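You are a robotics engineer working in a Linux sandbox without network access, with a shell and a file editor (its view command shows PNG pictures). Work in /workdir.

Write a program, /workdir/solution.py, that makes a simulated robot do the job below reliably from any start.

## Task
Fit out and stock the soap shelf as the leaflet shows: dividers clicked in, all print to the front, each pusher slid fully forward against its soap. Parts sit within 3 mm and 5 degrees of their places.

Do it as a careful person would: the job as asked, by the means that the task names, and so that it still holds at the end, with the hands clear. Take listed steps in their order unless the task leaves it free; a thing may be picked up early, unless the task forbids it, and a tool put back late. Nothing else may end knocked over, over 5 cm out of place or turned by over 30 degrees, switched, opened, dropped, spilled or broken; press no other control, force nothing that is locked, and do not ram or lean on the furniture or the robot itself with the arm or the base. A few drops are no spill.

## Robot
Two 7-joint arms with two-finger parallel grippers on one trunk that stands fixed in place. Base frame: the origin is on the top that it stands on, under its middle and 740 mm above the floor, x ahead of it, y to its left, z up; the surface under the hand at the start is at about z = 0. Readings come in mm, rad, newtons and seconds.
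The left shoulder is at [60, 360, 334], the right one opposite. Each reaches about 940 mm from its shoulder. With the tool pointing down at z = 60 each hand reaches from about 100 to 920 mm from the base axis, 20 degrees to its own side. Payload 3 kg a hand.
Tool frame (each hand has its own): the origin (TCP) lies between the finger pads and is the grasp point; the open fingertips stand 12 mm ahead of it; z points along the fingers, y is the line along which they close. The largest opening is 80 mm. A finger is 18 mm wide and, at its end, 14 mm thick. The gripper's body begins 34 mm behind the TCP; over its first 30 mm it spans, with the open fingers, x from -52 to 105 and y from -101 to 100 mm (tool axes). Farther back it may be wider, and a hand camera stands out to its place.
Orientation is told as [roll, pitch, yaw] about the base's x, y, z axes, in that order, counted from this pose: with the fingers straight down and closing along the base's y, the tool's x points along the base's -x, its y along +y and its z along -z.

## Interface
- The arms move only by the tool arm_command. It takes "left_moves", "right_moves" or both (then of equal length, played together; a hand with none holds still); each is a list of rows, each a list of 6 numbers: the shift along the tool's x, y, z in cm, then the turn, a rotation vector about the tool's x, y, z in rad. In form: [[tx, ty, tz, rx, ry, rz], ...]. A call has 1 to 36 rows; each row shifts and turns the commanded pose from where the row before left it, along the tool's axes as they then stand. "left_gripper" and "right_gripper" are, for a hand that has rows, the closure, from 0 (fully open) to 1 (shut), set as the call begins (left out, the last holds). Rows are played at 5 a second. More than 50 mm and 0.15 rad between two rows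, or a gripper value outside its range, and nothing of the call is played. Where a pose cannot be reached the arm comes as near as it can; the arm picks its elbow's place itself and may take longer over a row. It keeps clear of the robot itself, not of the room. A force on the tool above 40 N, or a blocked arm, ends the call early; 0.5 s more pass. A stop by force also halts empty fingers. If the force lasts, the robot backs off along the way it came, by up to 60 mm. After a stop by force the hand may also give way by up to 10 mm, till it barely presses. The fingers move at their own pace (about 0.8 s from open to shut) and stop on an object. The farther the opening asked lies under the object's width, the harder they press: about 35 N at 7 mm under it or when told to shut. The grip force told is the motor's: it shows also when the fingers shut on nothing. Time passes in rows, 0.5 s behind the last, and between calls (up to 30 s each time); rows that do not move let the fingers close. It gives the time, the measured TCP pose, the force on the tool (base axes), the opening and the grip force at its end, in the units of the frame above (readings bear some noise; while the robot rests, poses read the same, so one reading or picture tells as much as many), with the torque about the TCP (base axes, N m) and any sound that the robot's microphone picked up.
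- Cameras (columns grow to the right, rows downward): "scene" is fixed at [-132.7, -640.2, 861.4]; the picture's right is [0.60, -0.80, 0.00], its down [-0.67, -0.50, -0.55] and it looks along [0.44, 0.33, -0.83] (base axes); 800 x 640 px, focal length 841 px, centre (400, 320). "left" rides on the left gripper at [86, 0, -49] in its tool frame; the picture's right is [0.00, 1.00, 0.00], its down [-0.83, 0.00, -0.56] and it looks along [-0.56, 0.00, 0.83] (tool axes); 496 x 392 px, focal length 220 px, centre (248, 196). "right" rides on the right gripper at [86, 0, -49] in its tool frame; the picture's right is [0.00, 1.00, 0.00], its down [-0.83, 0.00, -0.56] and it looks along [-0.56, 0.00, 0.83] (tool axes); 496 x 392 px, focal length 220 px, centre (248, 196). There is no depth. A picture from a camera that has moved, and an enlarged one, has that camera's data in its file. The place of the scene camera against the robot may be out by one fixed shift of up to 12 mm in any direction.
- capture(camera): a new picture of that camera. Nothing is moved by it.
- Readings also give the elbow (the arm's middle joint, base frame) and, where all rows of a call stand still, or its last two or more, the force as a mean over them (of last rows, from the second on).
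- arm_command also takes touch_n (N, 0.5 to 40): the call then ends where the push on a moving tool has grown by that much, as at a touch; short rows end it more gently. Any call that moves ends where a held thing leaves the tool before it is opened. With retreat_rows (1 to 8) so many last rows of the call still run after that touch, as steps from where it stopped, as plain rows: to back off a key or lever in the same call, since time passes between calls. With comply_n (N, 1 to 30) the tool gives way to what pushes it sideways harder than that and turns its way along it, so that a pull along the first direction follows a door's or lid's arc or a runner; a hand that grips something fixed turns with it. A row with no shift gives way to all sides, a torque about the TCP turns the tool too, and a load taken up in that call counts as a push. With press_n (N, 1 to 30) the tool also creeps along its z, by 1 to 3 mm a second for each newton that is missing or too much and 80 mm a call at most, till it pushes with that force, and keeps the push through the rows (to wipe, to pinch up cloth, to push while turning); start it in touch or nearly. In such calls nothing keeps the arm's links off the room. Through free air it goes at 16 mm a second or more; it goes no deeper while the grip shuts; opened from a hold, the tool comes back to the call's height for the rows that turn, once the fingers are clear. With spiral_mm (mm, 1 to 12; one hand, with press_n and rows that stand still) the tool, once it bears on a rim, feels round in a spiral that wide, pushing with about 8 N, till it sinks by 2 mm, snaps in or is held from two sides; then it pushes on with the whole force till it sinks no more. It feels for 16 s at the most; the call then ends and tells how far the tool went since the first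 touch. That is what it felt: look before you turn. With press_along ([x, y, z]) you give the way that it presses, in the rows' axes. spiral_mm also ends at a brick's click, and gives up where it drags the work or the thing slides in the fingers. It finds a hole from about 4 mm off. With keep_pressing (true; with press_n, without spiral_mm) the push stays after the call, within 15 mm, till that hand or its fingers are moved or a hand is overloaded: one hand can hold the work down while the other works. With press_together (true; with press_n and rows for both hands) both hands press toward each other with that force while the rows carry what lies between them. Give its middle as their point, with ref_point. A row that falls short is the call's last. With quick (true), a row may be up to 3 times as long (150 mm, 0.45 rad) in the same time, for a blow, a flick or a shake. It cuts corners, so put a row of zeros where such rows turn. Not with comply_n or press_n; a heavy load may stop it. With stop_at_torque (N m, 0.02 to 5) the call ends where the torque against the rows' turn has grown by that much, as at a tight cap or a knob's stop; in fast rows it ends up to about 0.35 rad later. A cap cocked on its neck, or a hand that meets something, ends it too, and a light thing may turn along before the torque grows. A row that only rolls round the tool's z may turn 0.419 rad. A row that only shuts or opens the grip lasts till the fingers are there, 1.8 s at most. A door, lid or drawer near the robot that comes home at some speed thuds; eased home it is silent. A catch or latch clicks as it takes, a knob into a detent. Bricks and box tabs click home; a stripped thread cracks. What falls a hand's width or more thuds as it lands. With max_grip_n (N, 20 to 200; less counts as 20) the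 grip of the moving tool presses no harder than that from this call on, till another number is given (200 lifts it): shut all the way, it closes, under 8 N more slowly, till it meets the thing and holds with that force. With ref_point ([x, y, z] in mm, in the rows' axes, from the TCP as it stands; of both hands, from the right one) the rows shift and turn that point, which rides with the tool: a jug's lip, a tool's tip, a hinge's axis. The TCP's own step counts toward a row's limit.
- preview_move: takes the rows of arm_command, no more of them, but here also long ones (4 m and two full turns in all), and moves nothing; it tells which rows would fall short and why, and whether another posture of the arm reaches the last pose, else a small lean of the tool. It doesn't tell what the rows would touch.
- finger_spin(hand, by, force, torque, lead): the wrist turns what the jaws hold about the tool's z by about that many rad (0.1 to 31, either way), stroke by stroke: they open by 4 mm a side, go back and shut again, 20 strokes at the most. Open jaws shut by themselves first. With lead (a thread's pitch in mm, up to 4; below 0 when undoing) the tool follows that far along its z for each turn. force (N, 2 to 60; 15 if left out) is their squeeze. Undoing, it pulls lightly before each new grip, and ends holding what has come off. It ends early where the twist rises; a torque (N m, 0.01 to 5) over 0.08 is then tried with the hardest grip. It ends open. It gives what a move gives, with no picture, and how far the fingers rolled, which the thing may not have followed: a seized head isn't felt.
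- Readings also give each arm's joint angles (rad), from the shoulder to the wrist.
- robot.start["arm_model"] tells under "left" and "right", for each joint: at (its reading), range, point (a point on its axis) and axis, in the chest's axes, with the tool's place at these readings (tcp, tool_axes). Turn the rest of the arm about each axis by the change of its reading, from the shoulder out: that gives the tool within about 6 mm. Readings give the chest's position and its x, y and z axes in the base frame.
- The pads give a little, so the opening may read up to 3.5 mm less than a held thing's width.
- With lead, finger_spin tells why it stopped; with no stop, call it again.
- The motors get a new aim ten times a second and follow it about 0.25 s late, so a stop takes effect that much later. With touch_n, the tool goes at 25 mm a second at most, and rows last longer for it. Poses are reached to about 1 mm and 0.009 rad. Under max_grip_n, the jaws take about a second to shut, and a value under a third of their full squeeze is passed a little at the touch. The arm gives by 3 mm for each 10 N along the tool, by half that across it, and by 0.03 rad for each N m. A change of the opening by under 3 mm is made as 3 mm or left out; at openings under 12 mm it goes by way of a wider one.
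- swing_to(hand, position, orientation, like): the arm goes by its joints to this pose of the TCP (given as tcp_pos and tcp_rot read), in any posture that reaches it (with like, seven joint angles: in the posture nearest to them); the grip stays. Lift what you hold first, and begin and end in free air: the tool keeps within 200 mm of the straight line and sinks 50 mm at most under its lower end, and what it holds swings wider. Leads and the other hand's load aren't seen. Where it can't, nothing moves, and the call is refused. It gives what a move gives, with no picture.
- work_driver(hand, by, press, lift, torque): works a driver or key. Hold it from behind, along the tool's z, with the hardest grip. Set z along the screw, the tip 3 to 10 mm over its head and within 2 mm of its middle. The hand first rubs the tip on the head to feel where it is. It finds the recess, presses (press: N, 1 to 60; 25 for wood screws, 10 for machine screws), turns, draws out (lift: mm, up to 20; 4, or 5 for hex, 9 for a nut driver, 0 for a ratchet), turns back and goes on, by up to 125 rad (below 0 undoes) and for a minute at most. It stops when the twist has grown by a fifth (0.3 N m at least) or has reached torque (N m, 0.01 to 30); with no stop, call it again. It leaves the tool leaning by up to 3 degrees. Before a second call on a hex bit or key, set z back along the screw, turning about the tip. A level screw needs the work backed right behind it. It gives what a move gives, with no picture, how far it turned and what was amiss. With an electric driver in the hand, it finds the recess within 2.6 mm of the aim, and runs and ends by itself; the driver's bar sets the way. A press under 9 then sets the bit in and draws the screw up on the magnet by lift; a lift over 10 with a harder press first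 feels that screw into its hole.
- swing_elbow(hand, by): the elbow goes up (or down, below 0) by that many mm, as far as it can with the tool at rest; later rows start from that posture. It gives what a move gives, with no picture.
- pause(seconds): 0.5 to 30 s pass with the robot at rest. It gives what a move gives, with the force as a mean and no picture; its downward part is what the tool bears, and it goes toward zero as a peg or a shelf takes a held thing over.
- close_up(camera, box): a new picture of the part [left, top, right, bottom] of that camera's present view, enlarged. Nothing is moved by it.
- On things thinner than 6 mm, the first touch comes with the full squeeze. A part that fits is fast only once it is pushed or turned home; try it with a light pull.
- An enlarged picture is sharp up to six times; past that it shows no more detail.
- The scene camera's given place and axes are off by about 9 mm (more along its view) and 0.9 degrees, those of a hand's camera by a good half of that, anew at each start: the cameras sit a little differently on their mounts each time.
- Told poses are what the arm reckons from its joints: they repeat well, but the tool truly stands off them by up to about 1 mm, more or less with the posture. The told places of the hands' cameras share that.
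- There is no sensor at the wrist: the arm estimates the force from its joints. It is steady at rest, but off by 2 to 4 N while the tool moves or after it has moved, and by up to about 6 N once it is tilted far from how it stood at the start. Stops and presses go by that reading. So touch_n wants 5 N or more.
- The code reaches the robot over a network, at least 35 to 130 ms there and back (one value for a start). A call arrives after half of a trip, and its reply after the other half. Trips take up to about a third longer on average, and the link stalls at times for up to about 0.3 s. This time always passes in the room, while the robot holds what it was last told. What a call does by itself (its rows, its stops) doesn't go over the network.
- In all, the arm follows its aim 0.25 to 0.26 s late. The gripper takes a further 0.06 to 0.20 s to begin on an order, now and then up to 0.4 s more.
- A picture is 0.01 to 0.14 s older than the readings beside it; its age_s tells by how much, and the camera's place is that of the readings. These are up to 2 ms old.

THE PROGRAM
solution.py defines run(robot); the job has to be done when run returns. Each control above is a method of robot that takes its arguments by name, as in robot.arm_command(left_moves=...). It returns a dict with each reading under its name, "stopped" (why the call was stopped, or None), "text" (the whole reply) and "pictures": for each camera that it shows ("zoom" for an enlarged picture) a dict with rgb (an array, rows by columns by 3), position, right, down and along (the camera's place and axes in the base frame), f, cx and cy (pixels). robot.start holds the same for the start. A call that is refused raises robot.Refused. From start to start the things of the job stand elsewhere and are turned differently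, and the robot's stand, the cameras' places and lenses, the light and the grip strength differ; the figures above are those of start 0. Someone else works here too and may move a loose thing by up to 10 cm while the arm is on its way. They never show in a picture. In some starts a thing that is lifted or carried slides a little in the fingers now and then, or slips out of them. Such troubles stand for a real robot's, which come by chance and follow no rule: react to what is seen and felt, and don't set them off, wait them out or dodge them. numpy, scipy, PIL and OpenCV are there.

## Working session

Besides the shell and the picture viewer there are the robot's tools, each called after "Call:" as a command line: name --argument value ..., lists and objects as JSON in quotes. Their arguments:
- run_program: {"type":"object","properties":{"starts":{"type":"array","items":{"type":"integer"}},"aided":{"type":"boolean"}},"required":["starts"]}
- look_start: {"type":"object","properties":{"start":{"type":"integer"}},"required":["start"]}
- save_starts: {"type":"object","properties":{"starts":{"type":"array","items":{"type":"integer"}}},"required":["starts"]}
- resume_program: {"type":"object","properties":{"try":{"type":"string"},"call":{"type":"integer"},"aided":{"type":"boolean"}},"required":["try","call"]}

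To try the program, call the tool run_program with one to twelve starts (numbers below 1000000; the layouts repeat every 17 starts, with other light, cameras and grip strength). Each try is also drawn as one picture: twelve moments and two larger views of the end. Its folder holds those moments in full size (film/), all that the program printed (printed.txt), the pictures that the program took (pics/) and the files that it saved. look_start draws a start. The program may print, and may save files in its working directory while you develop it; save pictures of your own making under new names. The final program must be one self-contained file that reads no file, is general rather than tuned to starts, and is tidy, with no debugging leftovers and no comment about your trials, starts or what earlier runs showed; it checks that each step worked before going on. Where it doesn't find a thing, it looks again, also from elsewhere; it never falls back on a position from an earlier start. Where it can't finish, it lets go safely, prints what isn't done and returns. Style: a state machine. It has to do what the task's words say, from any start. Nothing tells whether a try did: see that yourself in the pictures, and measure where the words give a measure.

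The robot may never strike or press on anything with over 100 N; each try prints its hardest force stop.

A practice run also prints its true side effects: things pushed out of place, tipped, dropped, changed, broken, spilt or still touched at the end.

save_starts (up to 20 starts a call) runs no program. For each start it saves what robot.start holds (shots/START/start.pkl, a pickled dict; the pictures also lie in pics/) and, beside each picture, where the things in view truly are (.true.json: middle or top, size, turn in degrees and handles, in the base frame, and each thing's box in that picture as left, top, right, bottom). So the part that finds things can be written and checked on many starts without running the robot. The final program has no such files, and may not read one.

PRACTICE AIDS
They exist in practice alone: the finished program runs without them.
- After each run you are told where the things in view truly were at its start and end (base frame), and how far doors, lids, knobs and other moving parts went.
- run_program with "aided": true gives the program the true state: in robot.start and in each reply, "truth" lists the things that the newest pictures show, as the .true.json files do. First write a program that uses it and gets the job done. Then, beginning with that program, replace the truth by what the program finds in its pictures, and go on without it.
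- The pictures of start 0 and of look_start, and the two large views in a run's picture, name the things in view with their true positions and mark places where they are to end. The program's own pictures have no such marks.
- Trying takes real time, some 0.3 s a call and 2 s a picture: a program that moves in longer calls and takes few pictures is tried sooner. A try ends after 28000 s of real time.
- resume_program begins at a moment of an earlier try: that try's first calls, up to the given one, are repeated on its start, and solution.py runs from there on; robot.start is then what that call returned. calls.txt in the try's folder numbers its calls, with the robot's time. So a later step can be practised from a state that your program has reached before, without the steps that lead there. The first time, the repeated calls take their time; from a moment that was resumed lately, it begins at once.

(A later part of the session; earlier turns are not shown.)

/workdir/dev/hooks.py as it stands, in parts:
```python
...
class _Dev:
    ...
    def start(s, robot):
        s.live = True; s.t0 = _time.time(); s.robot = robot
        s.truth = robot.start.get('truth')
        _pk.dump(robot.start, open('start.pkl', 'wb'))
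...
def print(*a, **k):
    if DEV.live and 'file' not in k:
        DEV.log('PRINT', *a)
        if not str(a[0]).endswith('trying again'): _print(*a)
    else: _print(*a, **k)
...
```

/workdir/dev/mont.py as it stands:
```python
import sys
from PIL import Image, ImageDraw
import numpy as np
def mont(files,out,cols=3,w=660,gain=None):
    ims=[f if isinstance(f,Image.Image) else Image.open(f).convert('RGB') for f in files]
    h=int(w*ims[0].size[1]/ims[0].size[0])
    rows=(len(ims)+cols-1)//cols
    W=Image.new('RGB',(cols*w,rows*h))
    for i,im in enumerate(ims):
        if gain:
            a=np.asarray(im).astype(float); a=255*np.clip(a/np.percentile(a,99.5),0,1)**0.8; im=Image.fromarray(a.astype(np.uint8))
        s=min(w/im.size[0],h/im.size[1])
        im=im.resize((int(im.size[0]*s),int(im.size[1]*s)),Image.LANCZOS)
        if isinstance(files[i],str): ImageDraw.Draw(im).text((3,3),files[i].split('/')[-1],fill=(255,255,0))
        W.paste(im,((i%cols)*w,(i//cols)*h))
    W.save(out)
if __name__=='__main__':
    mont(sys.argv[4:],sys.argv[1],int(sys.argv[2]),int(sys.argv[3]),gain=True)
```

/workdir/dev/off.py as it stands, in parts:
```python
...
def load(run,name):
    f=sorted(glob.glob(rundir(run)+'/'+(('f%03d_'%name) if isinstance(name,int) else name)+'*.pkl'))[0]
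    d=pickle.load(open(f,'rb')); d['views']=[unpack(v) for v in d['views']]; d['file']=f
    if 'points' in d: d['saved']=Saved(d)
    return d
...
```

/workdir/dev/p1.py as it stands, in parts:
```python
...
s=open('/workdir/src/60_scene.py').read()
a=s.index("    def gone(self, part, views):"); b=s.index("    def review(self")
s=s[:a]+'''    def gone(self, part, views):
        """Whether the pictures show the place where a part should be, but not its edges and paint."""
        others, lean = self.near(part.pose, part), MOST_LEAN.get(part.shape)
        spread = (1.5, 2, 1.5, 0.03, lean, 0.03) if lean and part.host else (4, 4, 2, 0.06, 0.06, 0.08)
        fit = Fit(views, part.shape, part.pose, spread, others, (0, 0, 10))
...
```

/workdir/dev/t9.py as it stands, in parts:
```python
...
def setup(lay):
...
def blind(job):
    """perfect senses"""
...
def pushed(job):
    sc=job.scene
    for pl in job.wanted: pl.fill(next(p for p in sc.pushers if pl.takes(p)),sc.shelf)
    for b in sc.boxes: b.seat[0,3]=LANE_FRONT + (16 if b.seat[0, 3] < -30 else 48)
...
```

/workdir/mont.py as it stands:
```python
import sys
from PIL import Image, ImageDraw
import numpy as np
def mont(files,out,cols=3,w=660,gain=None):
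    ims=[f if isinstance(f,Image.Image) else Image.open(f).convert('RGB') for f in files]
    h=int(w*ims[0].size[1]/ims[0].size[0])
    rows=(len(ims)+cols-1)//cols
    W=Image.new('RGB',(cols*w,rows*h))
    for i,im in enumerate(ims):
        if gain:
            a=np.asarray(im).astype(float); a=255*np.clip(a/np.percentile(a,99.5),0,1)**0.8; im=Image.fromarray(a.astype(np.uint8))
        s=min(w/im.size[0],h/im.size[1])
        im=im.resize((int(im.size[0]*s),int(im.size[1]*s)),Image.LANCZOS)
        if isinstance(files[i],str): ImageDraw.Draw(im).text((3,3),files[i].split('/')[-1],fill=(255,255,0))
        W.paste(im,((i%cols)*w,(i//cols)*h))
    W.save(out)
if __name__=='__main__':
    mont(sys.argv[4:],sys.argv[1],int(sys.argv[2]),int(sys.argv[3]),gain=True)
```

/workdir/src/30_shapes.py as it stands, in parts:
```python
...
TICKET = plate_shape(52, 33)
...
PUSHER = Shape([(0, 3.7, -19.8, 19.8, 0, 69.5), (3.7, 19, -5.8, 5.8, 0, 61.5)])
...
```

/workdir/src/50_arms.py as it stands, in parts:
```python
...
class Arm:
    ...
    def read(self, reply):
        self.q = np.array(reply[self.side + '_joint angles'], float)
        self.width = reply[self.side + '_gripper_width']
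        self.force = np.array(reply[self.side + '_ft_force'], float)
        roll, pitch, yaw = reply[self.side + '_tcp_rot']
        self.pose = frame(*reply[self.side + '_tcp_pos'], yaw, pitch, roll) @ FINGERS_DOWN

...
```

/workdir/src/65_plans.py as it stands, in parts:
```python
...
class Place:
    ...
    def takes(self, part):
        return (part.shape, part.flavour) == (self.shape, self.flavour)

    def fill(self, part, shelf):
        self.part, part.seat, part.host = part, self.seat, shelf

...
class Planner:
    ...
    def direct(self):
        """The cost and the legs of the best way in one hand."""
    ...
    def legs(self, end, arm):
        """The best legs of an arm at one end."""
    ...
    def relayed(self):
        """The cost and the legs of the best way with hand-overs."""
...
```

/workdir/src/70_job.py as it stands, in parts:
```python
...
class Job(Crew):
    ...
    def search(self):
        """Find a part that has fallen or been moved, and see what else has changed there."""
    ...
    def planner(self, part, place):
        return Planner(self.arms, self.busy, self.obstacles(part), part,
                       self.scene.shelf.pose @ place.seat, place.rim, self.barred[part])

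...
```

```bash
cd /workdir; cat src/50_arms.py
```

```text
# -------------------------------------------------------------------------------------- arms

SAFE_Z = 125.0                     # hands and loads travel with their lowest point above this
SHOULDER_MARGIN = 20.0             # the robot keeps this much more distance from the other shoulder
STILL = [0.0] * 6
RESTS = np.array([[-1.40, -0.60, 0.45, 2.46, 0.30, 1.25, -0.3],     # hand out to the side, with
                  [-0.87, -0.65, 0.00, 2.47, 0.00, 1.30, 0.0],      # the shoulder turned in
                  [-0.30, -0.65, -0.52, 2.47, -0.32, 1.28, 0.3],    # different ways
                  [0.20, -0.72, -0.89, 2.37, -0.56, 1.32, 0.3],
                  [0.50, -0.64, -1.06, 2.23, -0.57, 1.30, 0.3],
                  [0.75, -0.80, -1.16, 2.17, -0.73, 1.42, 0.4]])


def above(tool, height):
    """The pose so far over a tool pose, setting out square to the line along which it closes."""
    return frame(*(height * Z - min(height, 40) * tool[2, 1] * tool[:3, 1])) @ tool


def behind(tool, distance):
    return tool @ frame(z=-distance)


def path_from(tool, length, way=above):
    return [way(tool, part) for part in np.linspace(0, length, int(length / 22) + 2)]


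def rows_through(poses):
    return [(step_of(inverse(a) @ b) * (0.1, 0.1, 0.1, 1, 1, 1)).tolist()
            for a, b in zip(poses, poses[1:])]


class Trouble(Exception):
    """A step did not go as it should."""


class Space:
    """How much room the postures of one arm leave to the things and to the robot itself."""

    def __init__(self, arm, things, on_tool, other_q=None):
        self.chain, self.on_tool = arm.chain, on_tool
        self.solids = Solids([(t.pose, block) for t in things
                              for block in (t.shape.blocks if t.host is None else [t.shape.bounds])])
        self.shunned = blocks_of(t for t in things if t.shape in (SHELF, LEAFLET) and arm.load)
        other_q = arm.other.q if other_q is None else other_q
        centres, self.other_radii = arm.other.chain.balls(other_q[None], arm.other.balls())
        self.other_centres = centres[0]
        self.other_radii[2] += SHOULDER_MARGIN
        link = np.r_[self.chain.ball_link, np.full(len(on_tool), 7)]
        self.pairs = np.nonzero((link[:, None] >= 4) & (link <= 1))
        self.own_margins = np.interp(link[self.pairs[0]], (4, 7), (6, 25))
        self.swinging = np.arange(len(link)) >= 4
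        self.hand, self.other_hand = link == 7, len(self.chain.ball_link)

    def room(self, q, floor=0.0, hand=True):
        """The least gap of each posture. Without hand, it may near the things and the other hand."""
        centres, radii = self.chain.balls(q, self.on_tool)
        judged = self.swinging if hand else self.swinging & ~self.hand
        things = np.minimum(self.solids.distance(centres[:, judged]), centres[:, judged, 2] - floor)
        other = cdist(centres.reshape(-1, 3), self.other_centres) - self.other_radii
        other = other.reshape(len(q), len(radii), -1)
        if not hand:
            other[:, self.hand, self.other_hand - 2:] = np.inf
            other[:, self.other_hand - 2:, self.other_hand:] = np.inf
        other = other.min(2)
        a, b = self.pairs
        own = np.linalg.norm(centres[:, a] - centres[:, b], axis=2) - radii[a] - radii[b]
        return np.min([(things - radii[judged]).min(1), (other - radii).min(1) - 28,
                       (own - self.own_margins).min(1)], 0)

    def lowest(self, q):
        centres, radii = self.chain.balls(q, self.on_tool)
        return (centres[..., 2] - radii).min(1)

    def postures(self, path):
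        """Postures at the end of a path of tool poses that rows can follow, and their costs."""
        q = self.chain.solve(path[0])
        cost = np.zeros(len(q))
        for k, pose in enumerate(path):
            if len(q):
                before = q
                q, arrived = self.chain.follow(q, pose)
                slack, swing = self.chain.slack(q).min(1), abs(q - before).max(1)
                last = k == len(path) - 1
                room = self.room(q, hand=last) if last or k % 3 == 0 else np.full(len(q), 99)
                cost = np.maximum(cost, 3 * ramp(slack, 0.25, 0.03) + 3 * ramp(room, 30, 0)
                                  + 3 * ramp(swing, 0.1, 0.3))
                good = arrived & (slack > 0.03) & (room > 3) & (swing < 0.3)
                q, cost = q[good], cost[good]
        return q, cost + 0.25 * abs(q[:, 4]) + 0.2 * abs(q[:, 2])

    def lift(self, tool, foot, rim):
        """The cost of working at a tool pose, and how far to rise from it before travelling."""
        best = np.inf, None
        for penalty, height in ((0, max(SAFE_Z, rim + 50)), (2, rim + 50), (3.5, rim + 20)):
            if penalty < best[0] and len(self.chain.solve(tool)):
                cost = penalty + self.postures(path_from(tool, height - foot))[1].min(initial=np.inf)
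                best = min(best, (cost, height - foot), key=lambda option: option[0])
        return best

    def lengths(self, starts, goal):
        """How long the swings from some postures to one are. A load is best kept low over open table."""
        lengths = np.linalg.norm(starts - goal, axis=1)
        if self.shunned:
            q = np.linspace(starts, goal, 11)[1:-1].reshape(-1, 7)
            tcp = self.chain.balls(q, np.zeros((1, 4)))[0][:, -1]
            x, y, z = tcp.T
            over = Solids(self.shunned).distance(tcp[:, None] * (1, 1, 0) + np.outer((0, 80, 160), Z)).min(1) < 25
            awkward = over | (x < 150) | (x > 580) | (abs(y) > 520)
            lengths *= 1 + (5 * awkward + 2 * ramp(z, 230, 450)).reshape(9, -1).mean(0)
        return lengths + 0.1

    def route(self, start, goal, refused):
        """Postures to swing through, by the shortest free way among random stepping stones."""
        ends = np.array([start, goal])
        floor = min(SAFE_Z - 25, self.lowest(ends).min() - 20)
        at_ends = self.room(ends, floor) - 2

        def free(q):
            away = abs(q[:, None] - ends).max(2)
            return self.room(q, floor) > np.minimum(25, (at_ends + 40 * away).min(1))

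        def passable(a, b):
            line = np.linspace(a, b, int(abs(b - a).max() / 0.03) + 2)
            banned = any(abs(line - q).max(1).min() < 0.15 for q in refused)
            return not banned and free(line[::6]).all() and free(line).all()

        random, stones, known = np.random.default_rng(len(refused)), ends, {}
        for spread in (0.15, 0.3, 0.5, 0.8, 1.2, 0.4):
            new = start + (goal - start) * np.clip(random.uniform(-0.2, 1.2, (120, 1)), 0, 1)
            new = new + random.normal(0, spread, new.shape)
            new = new[self.chain.slack(new).min(1) > 0.08]
            stones = np.r_[stones, new[free(new)][:35]]
            length = np.array([self.lengths(stones, stone) for stone in stones])
            for edge in (edge for edge, passes in known.items() if not passes):
                length[edge] = length[edge[::-1]] = 0
            for _ in range(150):
                total, after = dijkstra(length, indices=1, return_predecessors=True)
                if not np.isfinite(total[0]):
                    break
                way = [0]
                while way[-1] != 1:
                    edge = (way[-1], after[way[-1]])
                    if edge not in known:
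                        known[edge] = passable(*stones[list(edge)])
                    if not known[edge]:
                        length[edge] = length[edge[::-1]] = 0
                        break
                    way.append(edge[1])
                else:
                    return stones[way]
        return None


class Arm:
    """One arm with its hand and camera: its last readings and its plain moves."""

    def __init__(self, robot, side):
        self.robot, self.side = robot, side
        self.chain, self.camera = Chain(robot.start, side), Camera(robot.start['pictures'][side])
        self.other = self.load = self.grip = None
        self.snapped = False
        self.read(robot.start)
        self.outward = 1 if side == 'left' else -1

    def read(self, reply):
        self.q = np.array(reply[self.side + '_joint angles'], float)
        self.width = reply[self.side + '_gripper_width']
        self.force = np.array(reply[self.side + '_ft_force'], float)
        roll, pitch, yaw = reply[self.side + '_tcp_rot']
        self.pose = frame(*reply[self.side + '_tcp_pos'], yaw, pitch, roll) @ FINGERS_DOWN

    def heed(self, reply):
        """Take in a reply, and make sure that the hands still hold what they held."""
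        stopped = reply['stopped']
        self.snapped |= 'snap' in reply['text']
        DEV.reply(self, reply)  # dev
        if 'left the tool' in reply['text']:
            reply = self.robot.pause(seconds=1.5)
        for arm in (self, self.other):
            arm.read(reply)
        for arm in (self, self.other):
            if arm.has_lost_load():
                raise Trouble(f'the {arm.load.name} has slipped out of the {arm.side} hand')
        return stopped

    def has_lost_load(self):
        return self.load is not None and self.width < max(0.4 * self.grip.width, self.grip.width - 5)

    def balls(self, width=None, shape=None, seat=None):
        """The hand and what it holds as balls in the tool frame: as now, or as planned."""
        if width is None:
            width = self.width
            shape, seat = (self.load.shape, self.load.seat) if self.load else (None, None)
        if shape is None:
            return hand_balls(width)
        held = shape.balls()
        return np.r_[hand_balls(width), np.c_[apply(seat, held[:, :3]), held[:, 3]]]

    def rest_for(self, pose):
        """The nearest resting posture that leaves the other hand room above a pose."""
        busy = [(*pose[:2, 3], z) for z in (150, 250, 350, 450)]
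        centres, radii = self.chain.balls(RESTS, hand_balls(0))
        radii[2] += SHOULDER_MARGIN
        room = (np.linalg.norm(centres[:, :, None] - busy, axis=3).min(2) - radii).min(1)
        return RESTS[(np.minimum(room, 170) - 5 * abs(RESTS - self.q).max(1)).argmax()]

    def command(self, rows, **options):
        return self.heed(self.robot.arm_command(**{self.side + '_moves': rows}, **options))

    def glide(self, target, pace=30.0, **options):
        """Move the tool straight to a pose, by so many mm a row. Tells why it stopped, if so."""
        distance, angle = apart(self.pose, target)
        count = min(34, int(max(distance / pace, angle / 0.1)) + 1)
        rows = rows_through([between(self.pose, target, k / count) for k in range(count + 1)])
        stopped = self.command(rows + [STILL] * 2, **options)
        DEV.glide(self, target, stopped, options)  # dev
        return stopped

    def move(self, target, pace=30.0):
        """Glide through free air."""
        for _ in range(2):
            if self.glide(target, pace):
                break
            if apart(self.pose, target)[0] < 4:
                return
        raise Trouble(f'the {self.side} hand did not get where it should')

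    def ease(self, target):
        """Creep up to a pose, so as to stop neither short of it nor beyond."""
        way = unit(target[:3, 3] - self.pose[:3, 3])
        aim = frame(*-0.4 * way) @ target
        for _ in range(6):
            if self.glide(aim, 0.6, touch_n=7) or (self.pose[:3, 3] - aim[:3, 3]) @ way > -0.1:
                break

    def can_follow(self, path):
        moves = {self.side + '_moves': rows_through([self.pose, *path])}
        text = self.robot.preview_move(**moves)['text']
        if 'every row is in reach' not in text: DEV.log('   preview', text[:200])  # dev
        return 'every row is in reach' in text

    def jaws(self, width, force=200):
        closure = float(np.clip(1 - width / 80, 0, 1))
        self.command([STILL] * 7, max_grip_n=force, **{self.side + '_gripper': closure})

    def swing(self, q, pose):
        angles = np.array(angles_of(pose @ FINGERS_DOWN))
        stopped = self.heed(self.robot.swing_to(hand=self.side, position=pose[:3, 3].tolist(),
                                                orientation=angles.tolist(), like=q.tolist()))
        DEV.swing(self, q, pose, stopped)  # dev
        if stopped:
            raise Trouble(f'the {self.side} arm was stopped on its way')

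    def astray(self, q):
        """Whether some link is far from where that posture has it."""
        here, there = self.chain.balls(np.array([self.q, q]), hand_balls(0))[0][:, 4:]
        return np.linalg.norm(here - there, axis=1).max() > 45

    def travel(self, things, goal, pose):
        """Swing to a posture, round the things, in hops short enough to keep to the route."""
        space, refused = Space(self, things, self.balls()), []
        for _ in range(6):
            way = space.route(self.q, goal, refused)
            if way is None:
                return False
            hops = [q for a, b in zip(way, way[1:])
                    for q in np.linspace(a, b, int(abs(b - a).max() / 0.9) + 2)[1:]]
            for q in hops:
                halfway = (self.q + q) / 2
                try:
                    self.swing(q, pose if q is hops[-1] else self.chain.tool_pose(q))
                except self.robot.Refused as why:
                    DEV.refused(self, space, why, q)  # dev
                    refused.append(halfway)
                    break
                if self.astray(q):
                    break
            else:
                return True
        return False

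    def look(self, points=None, box=None):
        """A picture of the hand's camera: whole, or enlarged to some points or a box."""
        if points is not None:
            box = self.camera.window(self.pose, points)
        if box is None or box[2] - box[0] > 0.9 * self.camera.size[0]:
            picture = self.robot.capture(camera=self.side)['pictures'][self.side]
        else:
            picture = self.robot.close_up(camera=self.side, box=box)['pictures']['zoom']
        in_the_way = hand_shape(self.width, camera=False).placed(self.pose) + self.other.blocks()
        return View(picture, self.camera, self.pose[:3, 3], in_the_way)

    def blocks(self):
        centres, radii = self.chain.balls(self.q[None], np.zeros((0, 4)))
        links = [(frame(*c), 0.85 * r * np.tile((-1, 1), 3)) for c, r in zip(centres[0], radii)]
        return links + hand_shape(self.width).placed(self.pose)

    def look_widely(self):
        """The whole view, as four enlarged pictures that overlap a little."""
        width, height = self.camera.size
        w, h = int(0.53 * width), int(0.53 * height)
        return [self.look(box=[int(x), int(y), int(x + w), int(y + h)])
                for x in (0, width - w) for y in (0, height - h)]
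```

```bash
cd /workdir; grep -a "plan \|onward\|NOWAY\|TROUBLE\|STUCK" runs/048_start123/log.txt | cut -c1-260
```

```text
  plan divider [ 341. -366.] divider cost 3.3 [('left', 'Z/Y o10 l12 a0', 0, 121), ('left', 'Z/Y o10 l12 a0', 0, 113)]
  plan divider [ 328. -473.] divider cost 4.6 [('right', 'Z/Y o15 l12 a0', 0, 121), ('right', 'Z/Y o15 l12 a0', 0, 113)]
  plan divider [ 333. -437.] divider cost 4.2 [('right', 'Z/Y o10 l24 a0', 0, 121), ('right', 'Z/Y o10 l24 a0', 0, 113)]
  plan divider [ 338. -402.] divider cost 3.0 [('right', 'Z/y o21 l-24 a0', 0, 121), ('right', 'Z/y o21 l-24 a0', 0, 113)]
  plan front stop [ 350. -576.] front stop cost 4.5 [('right', 'Z/X o15 l12 a0', 0, 121), ('right', 'Z/X o15 l12 a0', 0, 113)]
  plan front stop [ 273. -569.] front stop cost 7.3 [('right', 'Z/x o10 l36 a0', 0, 121), ('right', 'Z/x o10 l36 a0', 0, 113)]
  plan front stop [ 313. -571.] front stop cost 9.1 [('right', 'Z/x o10 l36 a0', 0, 121), ('right', 'Z/x o10 l36 a0', 0, 113)]
  plan ocean soap [410. 244.] first ocean soap cost 1.2 [('left', 'Z/x o24 l0 a0', 0, 125), ('left', 'Z/x o24 l0 a0', 0, 109)]
  plan lemon soap [175. 104.] first lemon soap cost 2.7 [('left', 'Z/X o24 l24 a0', 0, 125), ('left', 'Z/X o24 l24 a0', 0, 109)]
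  plan rose soap [ 449. -151.] first rose soap cost 0.8 [('left', 'Z/X o24 l0 a0', 0, 125), ('left', 'Z/X o24 l0 a0', 0, 109)]
  plan lemon soap [282. 249.] second lemon soap cost 4.2 [('right', 'Z/X o17 l-12 a0', 0, 125), ('right', 'Z/X o17 l-12 a0', 0, 109)]
  plan ocean soap [198. 178.] second ocean soap cost 5.5 [('right', 'Z/X o17 l-12 a0', 0, 125), ('right', 'Z/X o17 l-12 a0', 0, 109)]
  plan rose soap [ 95. -22.] second rose soap cost 5.7 [('left', 'Z/X o17 l12 a-14', 0, 125), ('left', 'Z/X o17 l12 a-14', 0, 109)]
  plan rose ticket [ 194. -561.] rose ticket cost 7.4 [('right', 'Z/Y o13 l-10 a0', 0, 121), ('right', 'Z/Y o13 l-10 a0', 0, 113)]
  plan ocean ticket [ 154. -559.] ocean ticket cost 43.1 [('right', 'Z/y o9 l-26 a0', 0, 121), ('left', 'x/Z o13 l0 a0', 0, 0), ('right', 'X/y o13 l0 a9', 0, 0), ('left', 'Z/y o4 l0 a6', 5, 31)]
  onward [('left', 'x/Z o13 l0 a0', 0, 0), ('right', 'X/y o13 l0 a9', 0, 0), ('left', 'Z/y o4 l0 a6', 5, 31)]
  onward [('right', 'X/y o13 l0 a9', 0, 0), ('left', 'Z/y o4 l0 a6', 5, 31)]
  onward [('left', 'Z/y o4 l0 a6', 5, 31)]
  plan lemon ticket [ 232. -566.] lemon ticket cost 17.6 [('right', 'Z/y o5 l0 a0', 0, 121), ('right', 'Z/y o5 l0 a0', 6, 31)]
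  onward [('left', 'z/Y o13 l0 a0', 0, 0), ('right', 'Z/Y o5 l-5 a0', 6, 31)]
  onward [('right', 'Z/Y o5 l-5 a0', 6, 31)]
  onward [('left', 'z/Y o13 l0 a0', 0, 0), ('right', 'Z/y o5 l5 a0', 6, 31)]
  onward [('right', 'Z/y o5 l5 a0', 6, 31)]
  onward [('left', 'x/Y o13 l0 a9', 0, 0), ('right', 'X/Z o8 l0 a0', 0, 0), ('left', 'Z/Y o4 l-10 a6', 5, 113)]
  onward [('right', 'X/Z o8 l0 a0', 0, 0), ('left', 'Z/Y o4 l-10 a6', 5, 113)]
  onward [('left', 'Z/Y o4 l-10 a6', 5, 113)]
TROUBLE the lemon ticket has slipped out of the left hand
STUCK the lemon ticket is not to be found
```

```bash
cd /workdir; n=$(grep -a -n "TROUBLE the lemon ticket" runs/048_start123/log.txt | head -1 | cut -d: -f1); sed -n "$((n-26)),$((n+3))p" runs/048_start123/log.txt | cut -c1-190; cat dev/t86.py | head -30; cat dev/t9.py | head -70
```

```text
== hold  call 896 t=1449 real=1182
   TRUE lemon ticket d [2.7 0.6 0.8] tilt 86 believed 87.1 OFF
   fit 144 held lemon ticket sup 0.99 n 222 d [0.84 0.17 0.63] [ 4.6 -4.8 -4.1]
  onward [('right', 'X/Z o8 l0 a0', 0, 0), ('left', 'Z/Y o4 l-10 a6', 5, 113)]
== hand_over  call 897 t=1449 real=1185
   meetings 56 [9.3, 7.8, 8.0, 4.4, 6.1, 5.7, 6.2, 5.4, 7.9, 7.8, 8.7, 4.7]
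refused it found no way there; n r [ 0.05 -0.67 -0.05  2.48 -1.21  1.29 -0.38] [-0.12 -0.63  0.8   2.58 -1.85  1.25 -1.07] other [ 1.54 -1.31 -1.43  2.53 -0.01  1.31 -2.06] room 101 gap 215 
   fit 145 offered lemon ticket sup 0.90 n 168 d [ 3.67 -0.97 -0.58] [ -4.4 -18.7   8.4]
    glide r [314.9 147.  319. ] err [ 0.1 -0.4  0.2] [-1. -6. -4.] F [ 1. -4.  2.] w 49.1  
   fit 146 offered lemon ticket sup 0.99 n 165 d [ 0.2  -0.02 -0.14] [-2.5 -1.8  5.5]
    glide r [342.5 178.9 330.9] err [-0.4  0.   0.2] [2. 3. 1.] F [ 1. -5.  2.] w 49.1  
    glide r [352.5 190.6 335.2] err [ 0.2 -0.3  0.1] [2. 3. 1.] F [ 1. -4.  2.] w 49.1 {'touch_n': 7} 
   closed 32.2 [ 0.2 -4.2  2.9] [-0.2   0.39 -0.1  -0.    0.    0.  ]
    glide l [420.7 262.8 356.2] err [-0.1  0.3 -0.2] [0. 0. 0.] F [-2.  1.  1.] w 59.1  
== hold  call 919 t=1488 real=1204
   TRUE lemon ticket d [-2.6  0.9  0.1] tilt 29 believed 28.6 OFF
   fit 147 held lemon ticket sup 0.99 n 213 d [-1.01  0.45 -0.72] [ 2.5  0.9 -4. ]
  onward [('left', 'Z/Y o4 l-10 a6', 5, 113)]
== hand_over  call 920 t=1488 real=1207
   meetings 16 [3.7, 3.9, 3.2, 3.5, 2.8, 3.4, 5.4, 4.4, 4.5, 5.9, 4.7, 6.8]
   fit 148 offered lemon ticket sup 0.98 n 177 d [-2.47 -0.67  2.46] [  3.8  -0.4 -10. ]
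    glide l [240.5 131.9 423.3] err [-0.1 -0.4  0.2] [1. 5. 4.] F [-1. -1.  2.] w 68.1  
   fit 149 offered lemon ticket sup 1.00 n 196 d [-0.13  0.65  0.17] [ 0.2 -5.1 -1.6]
    glide l [261.5 142.  381.5] err [-0.8  0.3  0.4] [ 0.  3. -2.] F [-0. -1.  0.] w 68.1  
    glide l [266.8 144.3 370.9] err [ 0.3  0.2 -0.3] [-6. -4. -2.] F [-0. -0.  0.] w 68.1 {'touch_n': 7} 
   closed 51.1 [-0.3 -0.4  0.3] [-0.03  0.12  0.56  0.   -0.01 -0.  ]
TROUBLE the lemon ticket has slipped out of the left hand
PRINT the lemon ticket has slipped out of the left hand; trying again
== recover  call 938 t=1518 real=1221
    glide l [227.3 127.4 449.3] err [ 0.2 -0.3  0.4] [0. 0. 0.] F [-2. -0.  0.] w 58.7  
from off import *
import re
for d in sorted(glob.glob('/workdir/runs/03[5-9]*')+glob.glob('/workdir/runs/04[0-3]*')):
    if not os.path.exists(d+'/log.txt'): continue
    log=open(d+'/log.txt',errors='ignore').read()
    for m in re.finditer(r'TROUBLE the ([a-z ]+) has slipped',log):
        before=log[:m.start()]; st=re.findall(r'== (\w+)  call (\d+)',before)[-1]
        inj='INJECTED' in before[before.rfind('== '):]
        s=re.search(r'== search  call (\d+)',log[m.end():])
        if not s: continue
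        try: job=job_at(d,'%04d_search'%int(s.group(1)))
        except Exception: continue
        part=[p for p in job.scene.lost()][0]
        at=apply(part.last_seen[0],part.shape.middle)
        f=re.findall(r'found '+part.name+r' \(array\(\[([^\]]*)\]',log[m.end():].split('== choose')[0])
        land=np.array([float(x) for x in f[-1].split(',')]) if f else None
        sh=job.scene.shelf.pose
        print(os.path.basename(d)[:3]+os.path.basename(d)[9:],'inj' if inj else 'NAT',st[0][:6],part.name.split()[-1][:4],at.round().astype(int),None if land is None else (land-at*(1,1,0)).round().astype(int),'shelf',apply(inverse(sh),at)[:2].round().astype(int), 'STUCK' if 'STUCK' in log[m.end():].split('== release')[0] else '')
from fake import *
DEV.quiet=True
def setup(lay):
    job=Job(Fake(lay)); sc=job.scene; T=LAY[str(lay)]['things']
    P=lambda t: frame(*t['centre'][:2],0,np.radians(t['yaw']+90))
    c=np.array([(350,-150),(350,-50),(350,-150),(350,-150),(300,-200),(350,150),(300,-200),(350,-150),(350,-50),(350,150),(350,50),(350,-50),(350,-150),(350,50),(350,50),(350,0),(350,150)][lay])
    sc.shelf.seat=frame(*c)
    L=[(562,-123,1.7),(544,-42,.7),(500,-202,5),(526,-276,0),(502,-177,-2.6),(506,39,0),(465,-329,-1.5),(515,-306,1.7),(548,-47,-1),(506,92,-3),(558,61,-1.5),(528,-116,0),(517,-227,-10),(492,-97,-3),(545,-41,-.6),(507,-89,-5),(544,58,2.3)][lay]
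    sc.leaflet.seat=frame(L[0],L[1],0,np.radians(L[2]))@LEAFLET_SEAT
    sc.stand.seat=P([t for t in T if 'sign' in t['name']][0])
    d=max([t for t in T if t['name']=='divider'],key=lambda t:t['centre'][1]); sc.rack.seat=P(d)@frame(y=-54)
    sc.holder.seat=P([t for t in T if t['name']=='ocean soap ticket'][0])@frame(100)
    for f in FLAVOURS:
        for b,t in zip([b for b in sc.boxes if b.flavour==f],[t for t in T if t['name']==f+' soap box']): b.seat=P(t)
    for p,f in zip([p for p in sc.parts if p.shape is TICKET],('ocean','rose','lemon')): p.flavour=f; p.name=f+' ticket'
    for a in job.arms: a.glide(raised(a.pose,400-a.pose[2,3]))
    for arm in sorted(job.arms, key=lambda a: -a.outward * a.pose[1, 3]): job.park(arm)
    job.unseen=[]; job.outlooks=None
    return job
def blind(job):
    """perfect senses"""
    sc=job.scene
    for a in job.arms:
        a.look=lambda *x,**k: None
    sc.sight=lambda h,*a: h.pose; sc.sight_part=lambda *a: True; sc.pose_of=lambda p,*a: p.pose
    sc.sight_load=lambda *a,**k: None; sc.pose_in_air=lambda p,g,*a: g
    def close_on(arm,grip,pose,old=job.close_on):
        arm.robot.stop_at=grip.width; r=old(arm,grip,pose); arm.robot.stop_at=0; return r
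    job.close_on=close_on
def one(job,out):
    """one part, from choose to release"""
    sc=job.scene; st=job.choose; trail=[]; t0=time.time()
    try:
        for n in range(40):
            if st==job.insert: break
            nx=st()
            if nx==job.grasp or nx==job.hand_over or nx==job.insert: trail.append('%s %s %.1f%s%s'%(job.leg.arm.side[0],job.leg.grip.label,job.leg.cost,' s%d'%job.leg.short if job.leg.short else '',' low%d'%job.leg.lift if 0<job.leg.lift<100 else ''))
            elif (st,nx) in ((job.approach,job.choose),(job.carry,job.hold),(job.hand_over,job.hold)) and not (st==job.hand_over and job.busy is job.leg.arm): trail.append('NOWAY '+st.__name__)
            st=nx
        arm=job.busy; arm.load=None; job.place.fill(job.part,sc.shelf); job.part.last_seen=[]; arm.jaws(job.leg.opening)
        if len(trail)>2 or job.leg.grip.cost+job.leg.cost>6 or 'low' in str(trail) or time.time()-t0>15: out.append('%s: %s %.0fs'%(job.part.name,trail,time.time()-t0))
        return True
    except (Trouble,Stuck) as e:
        pl=job.wanted[0]; p=next(p for p in sc.parts if pl.takes(p) and p.host is not sc.shelf); out.append('FAIL %s %s %s %.0fs'%(e,trail,None if p.seat is None else p.pose[:2,3],time.time()-t0)); pl.fill(p,sc.shelf)
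        for a in job.arms: a.load=None
        if os.environ.get('TB'): import traceback; traceback.print_exc(); pickle.dump([a.q for a in job.arms],open('/tmp/q.pkl','wb')); print([a.q for a in job.arms],[a.pose[:3,3] for a in job.arms]); sys.exit()
        for b in sc.lost(): b.seat=b.last_seen[-1]; b.last_seen=[]
        job.back_off()
        return False
def pushed(job):
    sc=job.scene
    for pl in job.wanted: pl.fill(next(p for p in sc.pushers if pl.takes(p)),sc.shelf)
    for b in sc.boxes: b.seat[0,3]=LANE_FRONT + (16 if b.seat[0, 3] < -30 else 48)
if __name__=='__main__':
  for lay in map(int,sys.argv[1:]):
    job=setup(lay); blind(job); t0=time.time(); out=[]
    while True:
        st=job.next_step()
        if st==job.inspect: break
        if st==job.push: pushed(job); continue
        one(job,out)
    print(lay,'%.0fs hops %d'%(time.time()-t0,job.arms[0].robot.hops),'\n    '.join(['']+out),flush=True)
```

```bash
cd /workdir; cat > dev/t88.py <<'E'
import glob,re,os,collections
C=collections.defaultdict(lambda:[0,0,[]])
for d in sorted(glob.glob('/workdir/runs/0[3-9]*')):
    if not os.path.exists(d+'/log.txt'): continue
    if int(os.path.basename(d)[:3])<33: continue
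    log=open(d+'/log.txt',errors='ignore').read().splitlines()
    cur=None; nxt=None; name=None; inj=False
    for l in log:
        m=re.match(r"\s+plan (.*?) \[.*?cost [\d.]+ \[\('(\w+)', '([^']+)'",l)
        if m: name=m.group(1).split()[-1]; nxt=(m.group(3),'take')
        m=re.match(r"\s+onward \[\('(\w+)', '([^']+)'",l)
        if m: nxt=(m.group(2),'pass')
        if l.startswith('   closed') and nxt:
            o=re.search(r'o([\d.]+)',nxt[0]).group(1); lean=re.search(r'l(-?\d+)',nxt[0]).group(1)
            cur=(name,nxt[1],'o'+o, nxt[0].split()[0][-1].lower() if name=='ticket' else '', 'lean' if lean!='0' and name=='ticket' else ''); C[cur][0]+=1; inj=False
        if 'INJECTED' in l: inj=True
        if l.startswith('TROUBLE') and 'slipped' in l and cur and not inj:
            C[cur][1]+=1; C[cur][2].append(os.path.basename(d)[:3]+'/'+d.split('start')[-1])
for k in sorted(C): print(k,C[k][0],C[k][1],' '.join(C[k][2][:6]))
E
python3 dev/t88.py
```

```text
('divider', 'pass', 'o21', '', '') 3 0 
('divider', 'take', 'o10', '', '') 13 0 
('divider', 'take', 'o15', '', '') 108 1 040/36
('divider', 'take', 'o2.6', '', '') 1 1 042/67
('divider', 'take', 'o21', '', '') 57 3 038/5 040/36 042/67
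('divider', 'take', 'o5', '', '') 1 0 
('sign', 'take', 'o21', '', '') 43 0 
('soap', 'pass', 'o17', '', '') 11 0 
('soap', 'pass', 'o24', '', '') 14 0 
('soap', 'take', 'o17', '', '') 119 7 038/5 038/6 038/6 038/6 043/104 043/107
('soap', 'take', 'o24', '', '') 137 3 040/37 040/47 043/104
('stop', 'pass', 'o10', '', '') 2 0 
('stop', 'pass', 'o15', '', '') 1 0 
('stop', 'pass', 'o21', '', '') 6 0 
('stop', 'take', 'o10', '', '') 10 0 
('stop', 'take', 'o15', '', '') 63 0 
('stop', 'take', 'o2.6', '', '') 4 0 
('stop', 'take', 'o21', '', '') 53 1 040/45
('ticket', 'pass', 'o13', 'x', '') 4 0 
('ticket', 'pass', 'o13', 'y', '') 49 0 
('ticket', 'pass', 'o13', 'y', 'lean') 26 1 043/102
('ticket', 'pass', 'o13', 'z', '') 6 0 
('ticket', 'pass', 'o4', 'y', '') 2 0 
('ticket', 'pass', 'o4', 'y', 'lean') 2 1 048/123
('ticket', 'pass', 'o5', 'y', '') 5 0 
('ticket', 'pass', 'o5', 'y', 'lean') 15 1 043/106
('ticket', 'pass', 'o8', 'y', '') 1 0 
('ticket', 'pass', 'o8', 'z', '') 3 0 
('ticket', 'pass', 'o9', 'y', 'lean') 7 0 
('ticket', 'take', 'o13', 'y', 'lean') 27 1 048/110
('ticket', 'take', 'o2.6', 'y', '') 1 0 
('ticket', 'take', 'o2.6', 'z', '') 3 0 
('ticket', 'take', 'o2.6', 'z', 'lean') 27 1 043/102
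('ticket', 'take', 'o5', 'y', '') 25 1 042/66
('ticket', 'take', 'o5', 'y', 'lean') 19 1 043/102
('ticket', 'take', 'o9', 'x', 'lean') 4 0 
('ticket', 'take', 'o9', 'y', 'lean') 44 2 038/9 041/65
```

```bash
cd /workdir/dev; export OMP_NUM_THREADS=1 OPENBLAS_NUM_THREADS=1; cat fake.py | head -60; cat > t89.py <<'E'
from t9 import *
lay=int(sys.argv[1])
job=setup(lay); blind(job); sc=job.scene
for step in job.steps[:5]:
    for pl in step:
        if pl.shape is PUSHER: continue
        pl.fill(next(p for p in sc.parts if pl.takes(p) and p.host is not sc.shelf),sc.shelf)
job.wanted=job.steps[4]; pushed(job)
places={pl.flavour:pl for pl in job.steps[5]+job.steps[6]}
T={p.flavour:p for p in sc.parts if p.shape is TICKET}
home={f:(p.seat,p.host) for f,p in T.items()}
for f,others in (('rose',()),('ocean',()),('lemon',()),('rose',('lemon',)),('ocean',('lemon',)),('lemon',('rose','ocean'))):
    for g,p in T.items(): p.seat,p.host=home[g]
    for g in others: places[g].fill(T[g],sc.shelf)
    pl=job.planner(T[f],places[f])
    for arm in job.arms:
        L=pl.legs('give',arm)
        print(f,others,arm.side,['%s %.1f s%d u%d'%(l.grip.label,c,l.short,l.lift) for c,l in L[:4]])
    print('   direct',[(round(c,1),[(l.arm.side[0],l.grip.label) for l in ls]) for c,ls in (pl.direct(),pl.relayed())],flush=True)
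E
(timeout 550 python3 t89.py 4 > /tmp/a4.txt 2>&1 &  timeout 550 python3 t89.py 6 > /tmp/a6.txt 2>&1; wait); cat /tmp/a4.txt; echo; grep direct /tmp/a6.txt
```

```text
from off import *
class Fake:
    stop_at=0
    class Refused(Exception): pass
    def __init__(s,lay):
        s.start=pickle.load(open(f'/workdir/shots/{lay}/start.pkl','rb'))
        s.ch={h:Chain(s.start,h) for h in('left','right')}; s.q={h:np.array(s.start[h+'_joint angles']) for h in s.ch}; s.w={h:80. for h in s.ch}; s.hops=0; s.dist=0
    def reply(s):
        r={'text':'','stopped':None,'time_s':0}
        for h in s.ch:
            T=s.ch[h].tool_pose(s.q[h]); r[h+'_joint angles']=s.q[h]; r[h+'_gripper_width']=s.w[h]; r[h+'_ft_force']=[0,0,0]
            r[h+'_tcp_pos']=T[:3,3]; r[h+'_tcp_rot']=Rotation.from_matrix((T@FINGERS_DOWN)[:3,:3]).as_euler('xyz')
        return r
    def preview_move(s,**k): return {'text':'every row is in reach'}
    def swing_to(s,hand,position,orientation,like):
        s.hops+=1; s.dist+=np.linalg.norm(s.q[hand]-like); s.q[hand]=np.array(like); return s.reply()
    def arm_command(s,**k):
        for h in s.ch:
            if h+'_gripper' in k: s.w[h]=max(s.stop_at,80*(1-k[h+'_gripper']))
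            T=s.ch[h].tool_pose(s.q[h])
            for r in k.get(h+'_moves',[]):
                T=T@nudge(np.array(r)*(10,10,10,1,1,1)); s.q[h]=s.ch[h].follow(s.q[h][None],T)[0][0]
        return s.reply()
rose () left ['Z/Y o13 l-10 a0 0.6 s0 u113', 'Z/y o13 l17 a0 1.1 s0 u113', 'Z/y o13 l10 a0 1.3 s2 u113', 'Z/Y o13 l-5 a6 1.3 s0 u113']
rose () right ['Z/Y o13 l-10 a0 3.5 s0 u113', 'Z/Y o13 l-17 a0 4.2 s0 u61', 'Z/y o13 l10 a0 4.3 s2 u113', 'Z/Y o13 l-10 a6 4.5 s0 u113']
   direct [(np.float64(7.3), [('r', 'Z/Y o13 l-10 a0'), ('r', 'Z/Y o13 l-10 a0')]), (np.float64(19.5), [('r', 'Z/Y o13 l-10 a0'), ('l', 'z/Y o13 l0 a0'), ('r', 'Z/Y o13 l-10 a0')])]
ocean () left ['Z/y o4 l0 a6 17.3 s5 u31', 'Z/y o5 l0 a6 17.3 s6 u31', 'Z/y o5 l0 a0 19.8 s6 u31', 'Z/y o4 l0 a0 20.0 s5 u31']
ocean () right []
   direct [(inf, []), (np.float64(42.4), [('r', 'Z/Y o13 l-10 a6'), ('l', 'X/Z o8 l0 a0'), ('r', 'x/Y o13 l0 a9'), ('l', 'Z/y o4 l0 a6')])]
lemon () left ['Z/Y o13 l-5 a6 1.9 s0 u113', 'Z/y o5 l5 a0 2.3 s0 u113', 'Z/y o9 l5 a0 2.3 s3 u113', 'Z/y o13 l5 a0 2.7 s7 u113']
lemon () right ['Z/Y o13 l-5 a6 8.3 s0 u31', 'Z/Y o9 l-5 a6 9.6 s0 u31', 'Z/y o9 l5 a0 9.9 s3 u31', 'Z/y o5 l5 a0 9.9 s0 u31']
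   direct [(np.float64(13.6), [('r', 'Z/Y o13 l-5 a6'), ('r', 'Z/Y o13 l-5 a6')]), (np.float64(23.3), [('r', 'Z/y o9 l-26 a0'), ('l', 'z/Y o13 l0 a0'), ('r', 'Z/Y o13 l-5 a6')])]
rose ('lemon',) left ['Z/y o5 l0 a0 4.0 s6 u113', 'Z/y o4 l0 a0 4.2 s5 u113', 'Z/y o5 l5 a0 4.3 s6 u113', 'Z/Y o5 l-5 a0 4.3 s6 u113']
rose ('lemon',) right ['Z/Y o5 l-10 a0 7.9 s6 u113', 'Z/y o5 l10 a0 8.0 s6 u113', 'Z/Y o4 l-10 a0 8.1 s5 u113', 'Z/y o4 l10 a0 8.2 s5 u113']
   direct [(np.float64(11.0), [('r', 'Z/Y o5 l-10 a0'), ('r', 'Z/Y o5 l-10 a0')]), (np.float64(23.8), [('r', 'Z/Y o13 l-10 a0'), ('l', 'z/Y o13 l0 a0'), ('r', 'Z/Y o5 l-10 a0')])]
ocean ('lemon',) left ['Z/y o4 l0 a6 17.3 s5 u31', 'Z/y o5 l0 a6 17.3 s6 u31', 'Z/y o5 l0 a0 19.8 s6 u31', 'Z/y o4 l0 a0 20.0 s5 u31']
ocean ('lemon',) right []
   direct [(inf, []), (np.float64(42.4), [('r', 'Z/Y o13 l-10 a6'), ('l', 'X/Z o8 l0 a0'), ('r', 'x/Y o13 l0 a9'), ('l', 'Z/y o4 l0 a6')])]
lemon ('rose', 'ocean') left ['Z/y o5 l0 a0 4.0 s6 u113', 'Z/y o4 l0 a0 4.2 s5 u113', 'Z/y o5 l5 a0 4.3 s6 u113', 'Z/Y o5 l-5 a0 4.3 s6 u113']
lemon ('rose', 'ocean') right ['Z/Y o5 l-5 a0 12.5 s6 u31', 'Z/y o5 l5 a0 12.5 s6 u31', 'Z/Y o4 l-5 a0 12.7 s5 u31', 'Z/y o4 l5 a0 12.7 s5 u31']
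   direct [(np.float64(17.5), [('r', 'Z/y o5 l0 a0'), ('r', 'Z/y o5 l0 a0')]), (np.float64(27.5), [('r', 'Z/y o9 l-26 a0'), ('l', 'z/Y o13 l0 a0'), ('r', 'Z/Y o5 l-5 a0')])]

   direct [(np.float64(8.2), [('r', 'Z/Y o13 l-10 a0'), ('r', 'Z/Y o13 l-10 a0')]), (np.float64(19.0), [('r', 'Z/y o13 l0 a0'), ('l', 'z/Y o13 l0 a0'), ('r', 'Z/Y o13 l-10 a0')])]
   direct [(inf, []), (np.float64(41.8), [('r', 'Z/x o9 l-26 a0'), ('l', 'Y/Z o13 l0 a0'), ('r', 'y/x o13 l0 a8'), ('l', 'Z/y o4 l0 a6')])]
   direct [(np.float64(12.2), [('r', 'Z/Y o13 l-5 a6'), ('r', 'Z/Y o13 l-5 a6')]), (np.float64(23.3), [('r', 'Z/y o13 l0 a0'), ('l', 'z/Y o13 l0 a0'), ('r', 'Z/Y o13 l-5 a6')])]
   direct [(np.float64(12.0), [('r', 'Z/Y o5 l-10 a0'), ('r', 'Z/Y o5 l-10 a0')]), (np.float64(23.3), [('r', 'Z/y o13 l0 a0'), ('l', 'z/Y o13 l0 a0'), ('r', 'Z/Y o5 l-10 a0')])]
   direct [(inf, []), (np.float64(41.8), [('r', 'Z/x o9 l-26 a0'), ('l', 'Y/Z o13 l0 a0'), ('r', 'y/x o13 l0 a8'), ('l', 'Z/y o4 l0 a6')])]
   direct [(np.float64(16.1), [('r', 'Z/Y o5 l-5 a0'), ('r', 'Z/Y o5 l-5 a0')]), (np.float64(27.4), [('r', 'Z/y o13 l0 a0'), ('l', 'z/Y o13 l0 a0'), ('r', 'Z/Y o5 l-5 a0')])]
```

```bash
cd /workdir; cat > dev/t90.py <<'E'
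import glob,re,os,collections
import numpy as np
C=collections.defaultdict(list)
for d in sorted(glob.glob('/workdir/runs/0[4-9]*')):
    if not os.path.exists(d+'/log.txt'): continue
    log=open(d+'/log.txt',errors='ignore').read().splitlines()
    st=None
    for k,l in enumerate(log):
        if l.startswith('== '): st=l.split()[1]
        m=re.match(r'\s+fit \d+ review (.*) sup ([\d.]+) n (\d+)',l)
        if m and 'paint' in log[k+1]:
            p=float(log[k+1].split()[1]); s=float(m.group(2))+np.nan_to_num(p)/2
            C[m.group(1).split()[-1],st].append((round(s,2),os.path.basename(d)[:3]+'/'+d.split('start')[-1]))
for k in sorted(C):
    v=sorted(C[k]); print(k,len(v),' '.join('%s@%s'%x for x in v if x[0]<0.88)[:330])
E
python3 dev/t90.py
```

```text
('divider', 'search') 4 
('sign', 'inspect') 18 
('sign', 'recover') 8 
('sign', 'release') 19 
('sign', 'search') 43 
('soap', 'hold') 9 
('soap', 'inspect') 108 
('soap', 'recover') 84 0.7@046/69
('soap', 'release') 148 
('soap', 'search') 170 
('stop', 'hold') 18 
('stop', 'inspect') 54 
('stop', 'recover') 37 0.69@048/108 0.86@041/53
('stop', 'release') 80 
('stop', 'search') 39 0.82@046/69 0.83@046/69 0.85@042/69
('ticket', 'hold') 12 
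('ticket', 'inspect') 54 
('ticket', 'recover') 18 0.32@046/69
('ticket', 'release') 63 
('ticket', 'search') 26 
```

```bash
cd /workdir/dev; cat > t91.py <<'E'
from off import *
import json
from PIL import Image
L=json.load(open('/workdir/v/layouts.json'))
tiles=[]
for lay in (1,4,6,9,12,16):
    s=pickle.load(open(f'/workdir/shots/{lay}/start.pkl','rb'))
    xs,ys=np.meshgrid(np.arange(800,-200,-4.),np.arange(900,-900,-4.),indexing='ij')
    P=np.stack([xs,ys,0*xs],-1); out=np.zeros(xs.shape+(3,),np.uint8)
    for cam in ('left','right','scene'):
        p=s['pictures'][cam]; d=P-np.array(p['position'])
        z=d@np.array(p['along']); u=d@np.array(p['right'])*p['f']/z+p['cx']; v=d@np.array(p['down'])*p['f']/z+p['cy']
        h,w=p['rgb'].shape[:2]; ok=(z>50)&(u>0)&(u<w-1)&(v>0)&(v<h-1)
        out[ok]=p['rgb'][v[ok].astype(int),u[ok].astype(int)]
    for y in (600,-600): out[:,int((900-y)/4)]=(255,0,0)
    out[int((800+60)/4),:]=(255,0,0)
    tiles.append(out); print(lay,min(t['centre'][1] for t in L[str(lay)]['things']),max(t['centre'][1] for t in L[str(lay)]['things']))
Image.fromarray(np.vstack([np.hstack(tiles[:3]),np.hstack(tiles[3:])])).save('/workdir/v/a.png')
E
python3 t91.py
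```

```text
1 -457.0 396.0
4 -574.0 248.0
6 -613.0 261.0
9 -260.0 637.0
12 -586.0 342.0
16 -249.0 527.0
```

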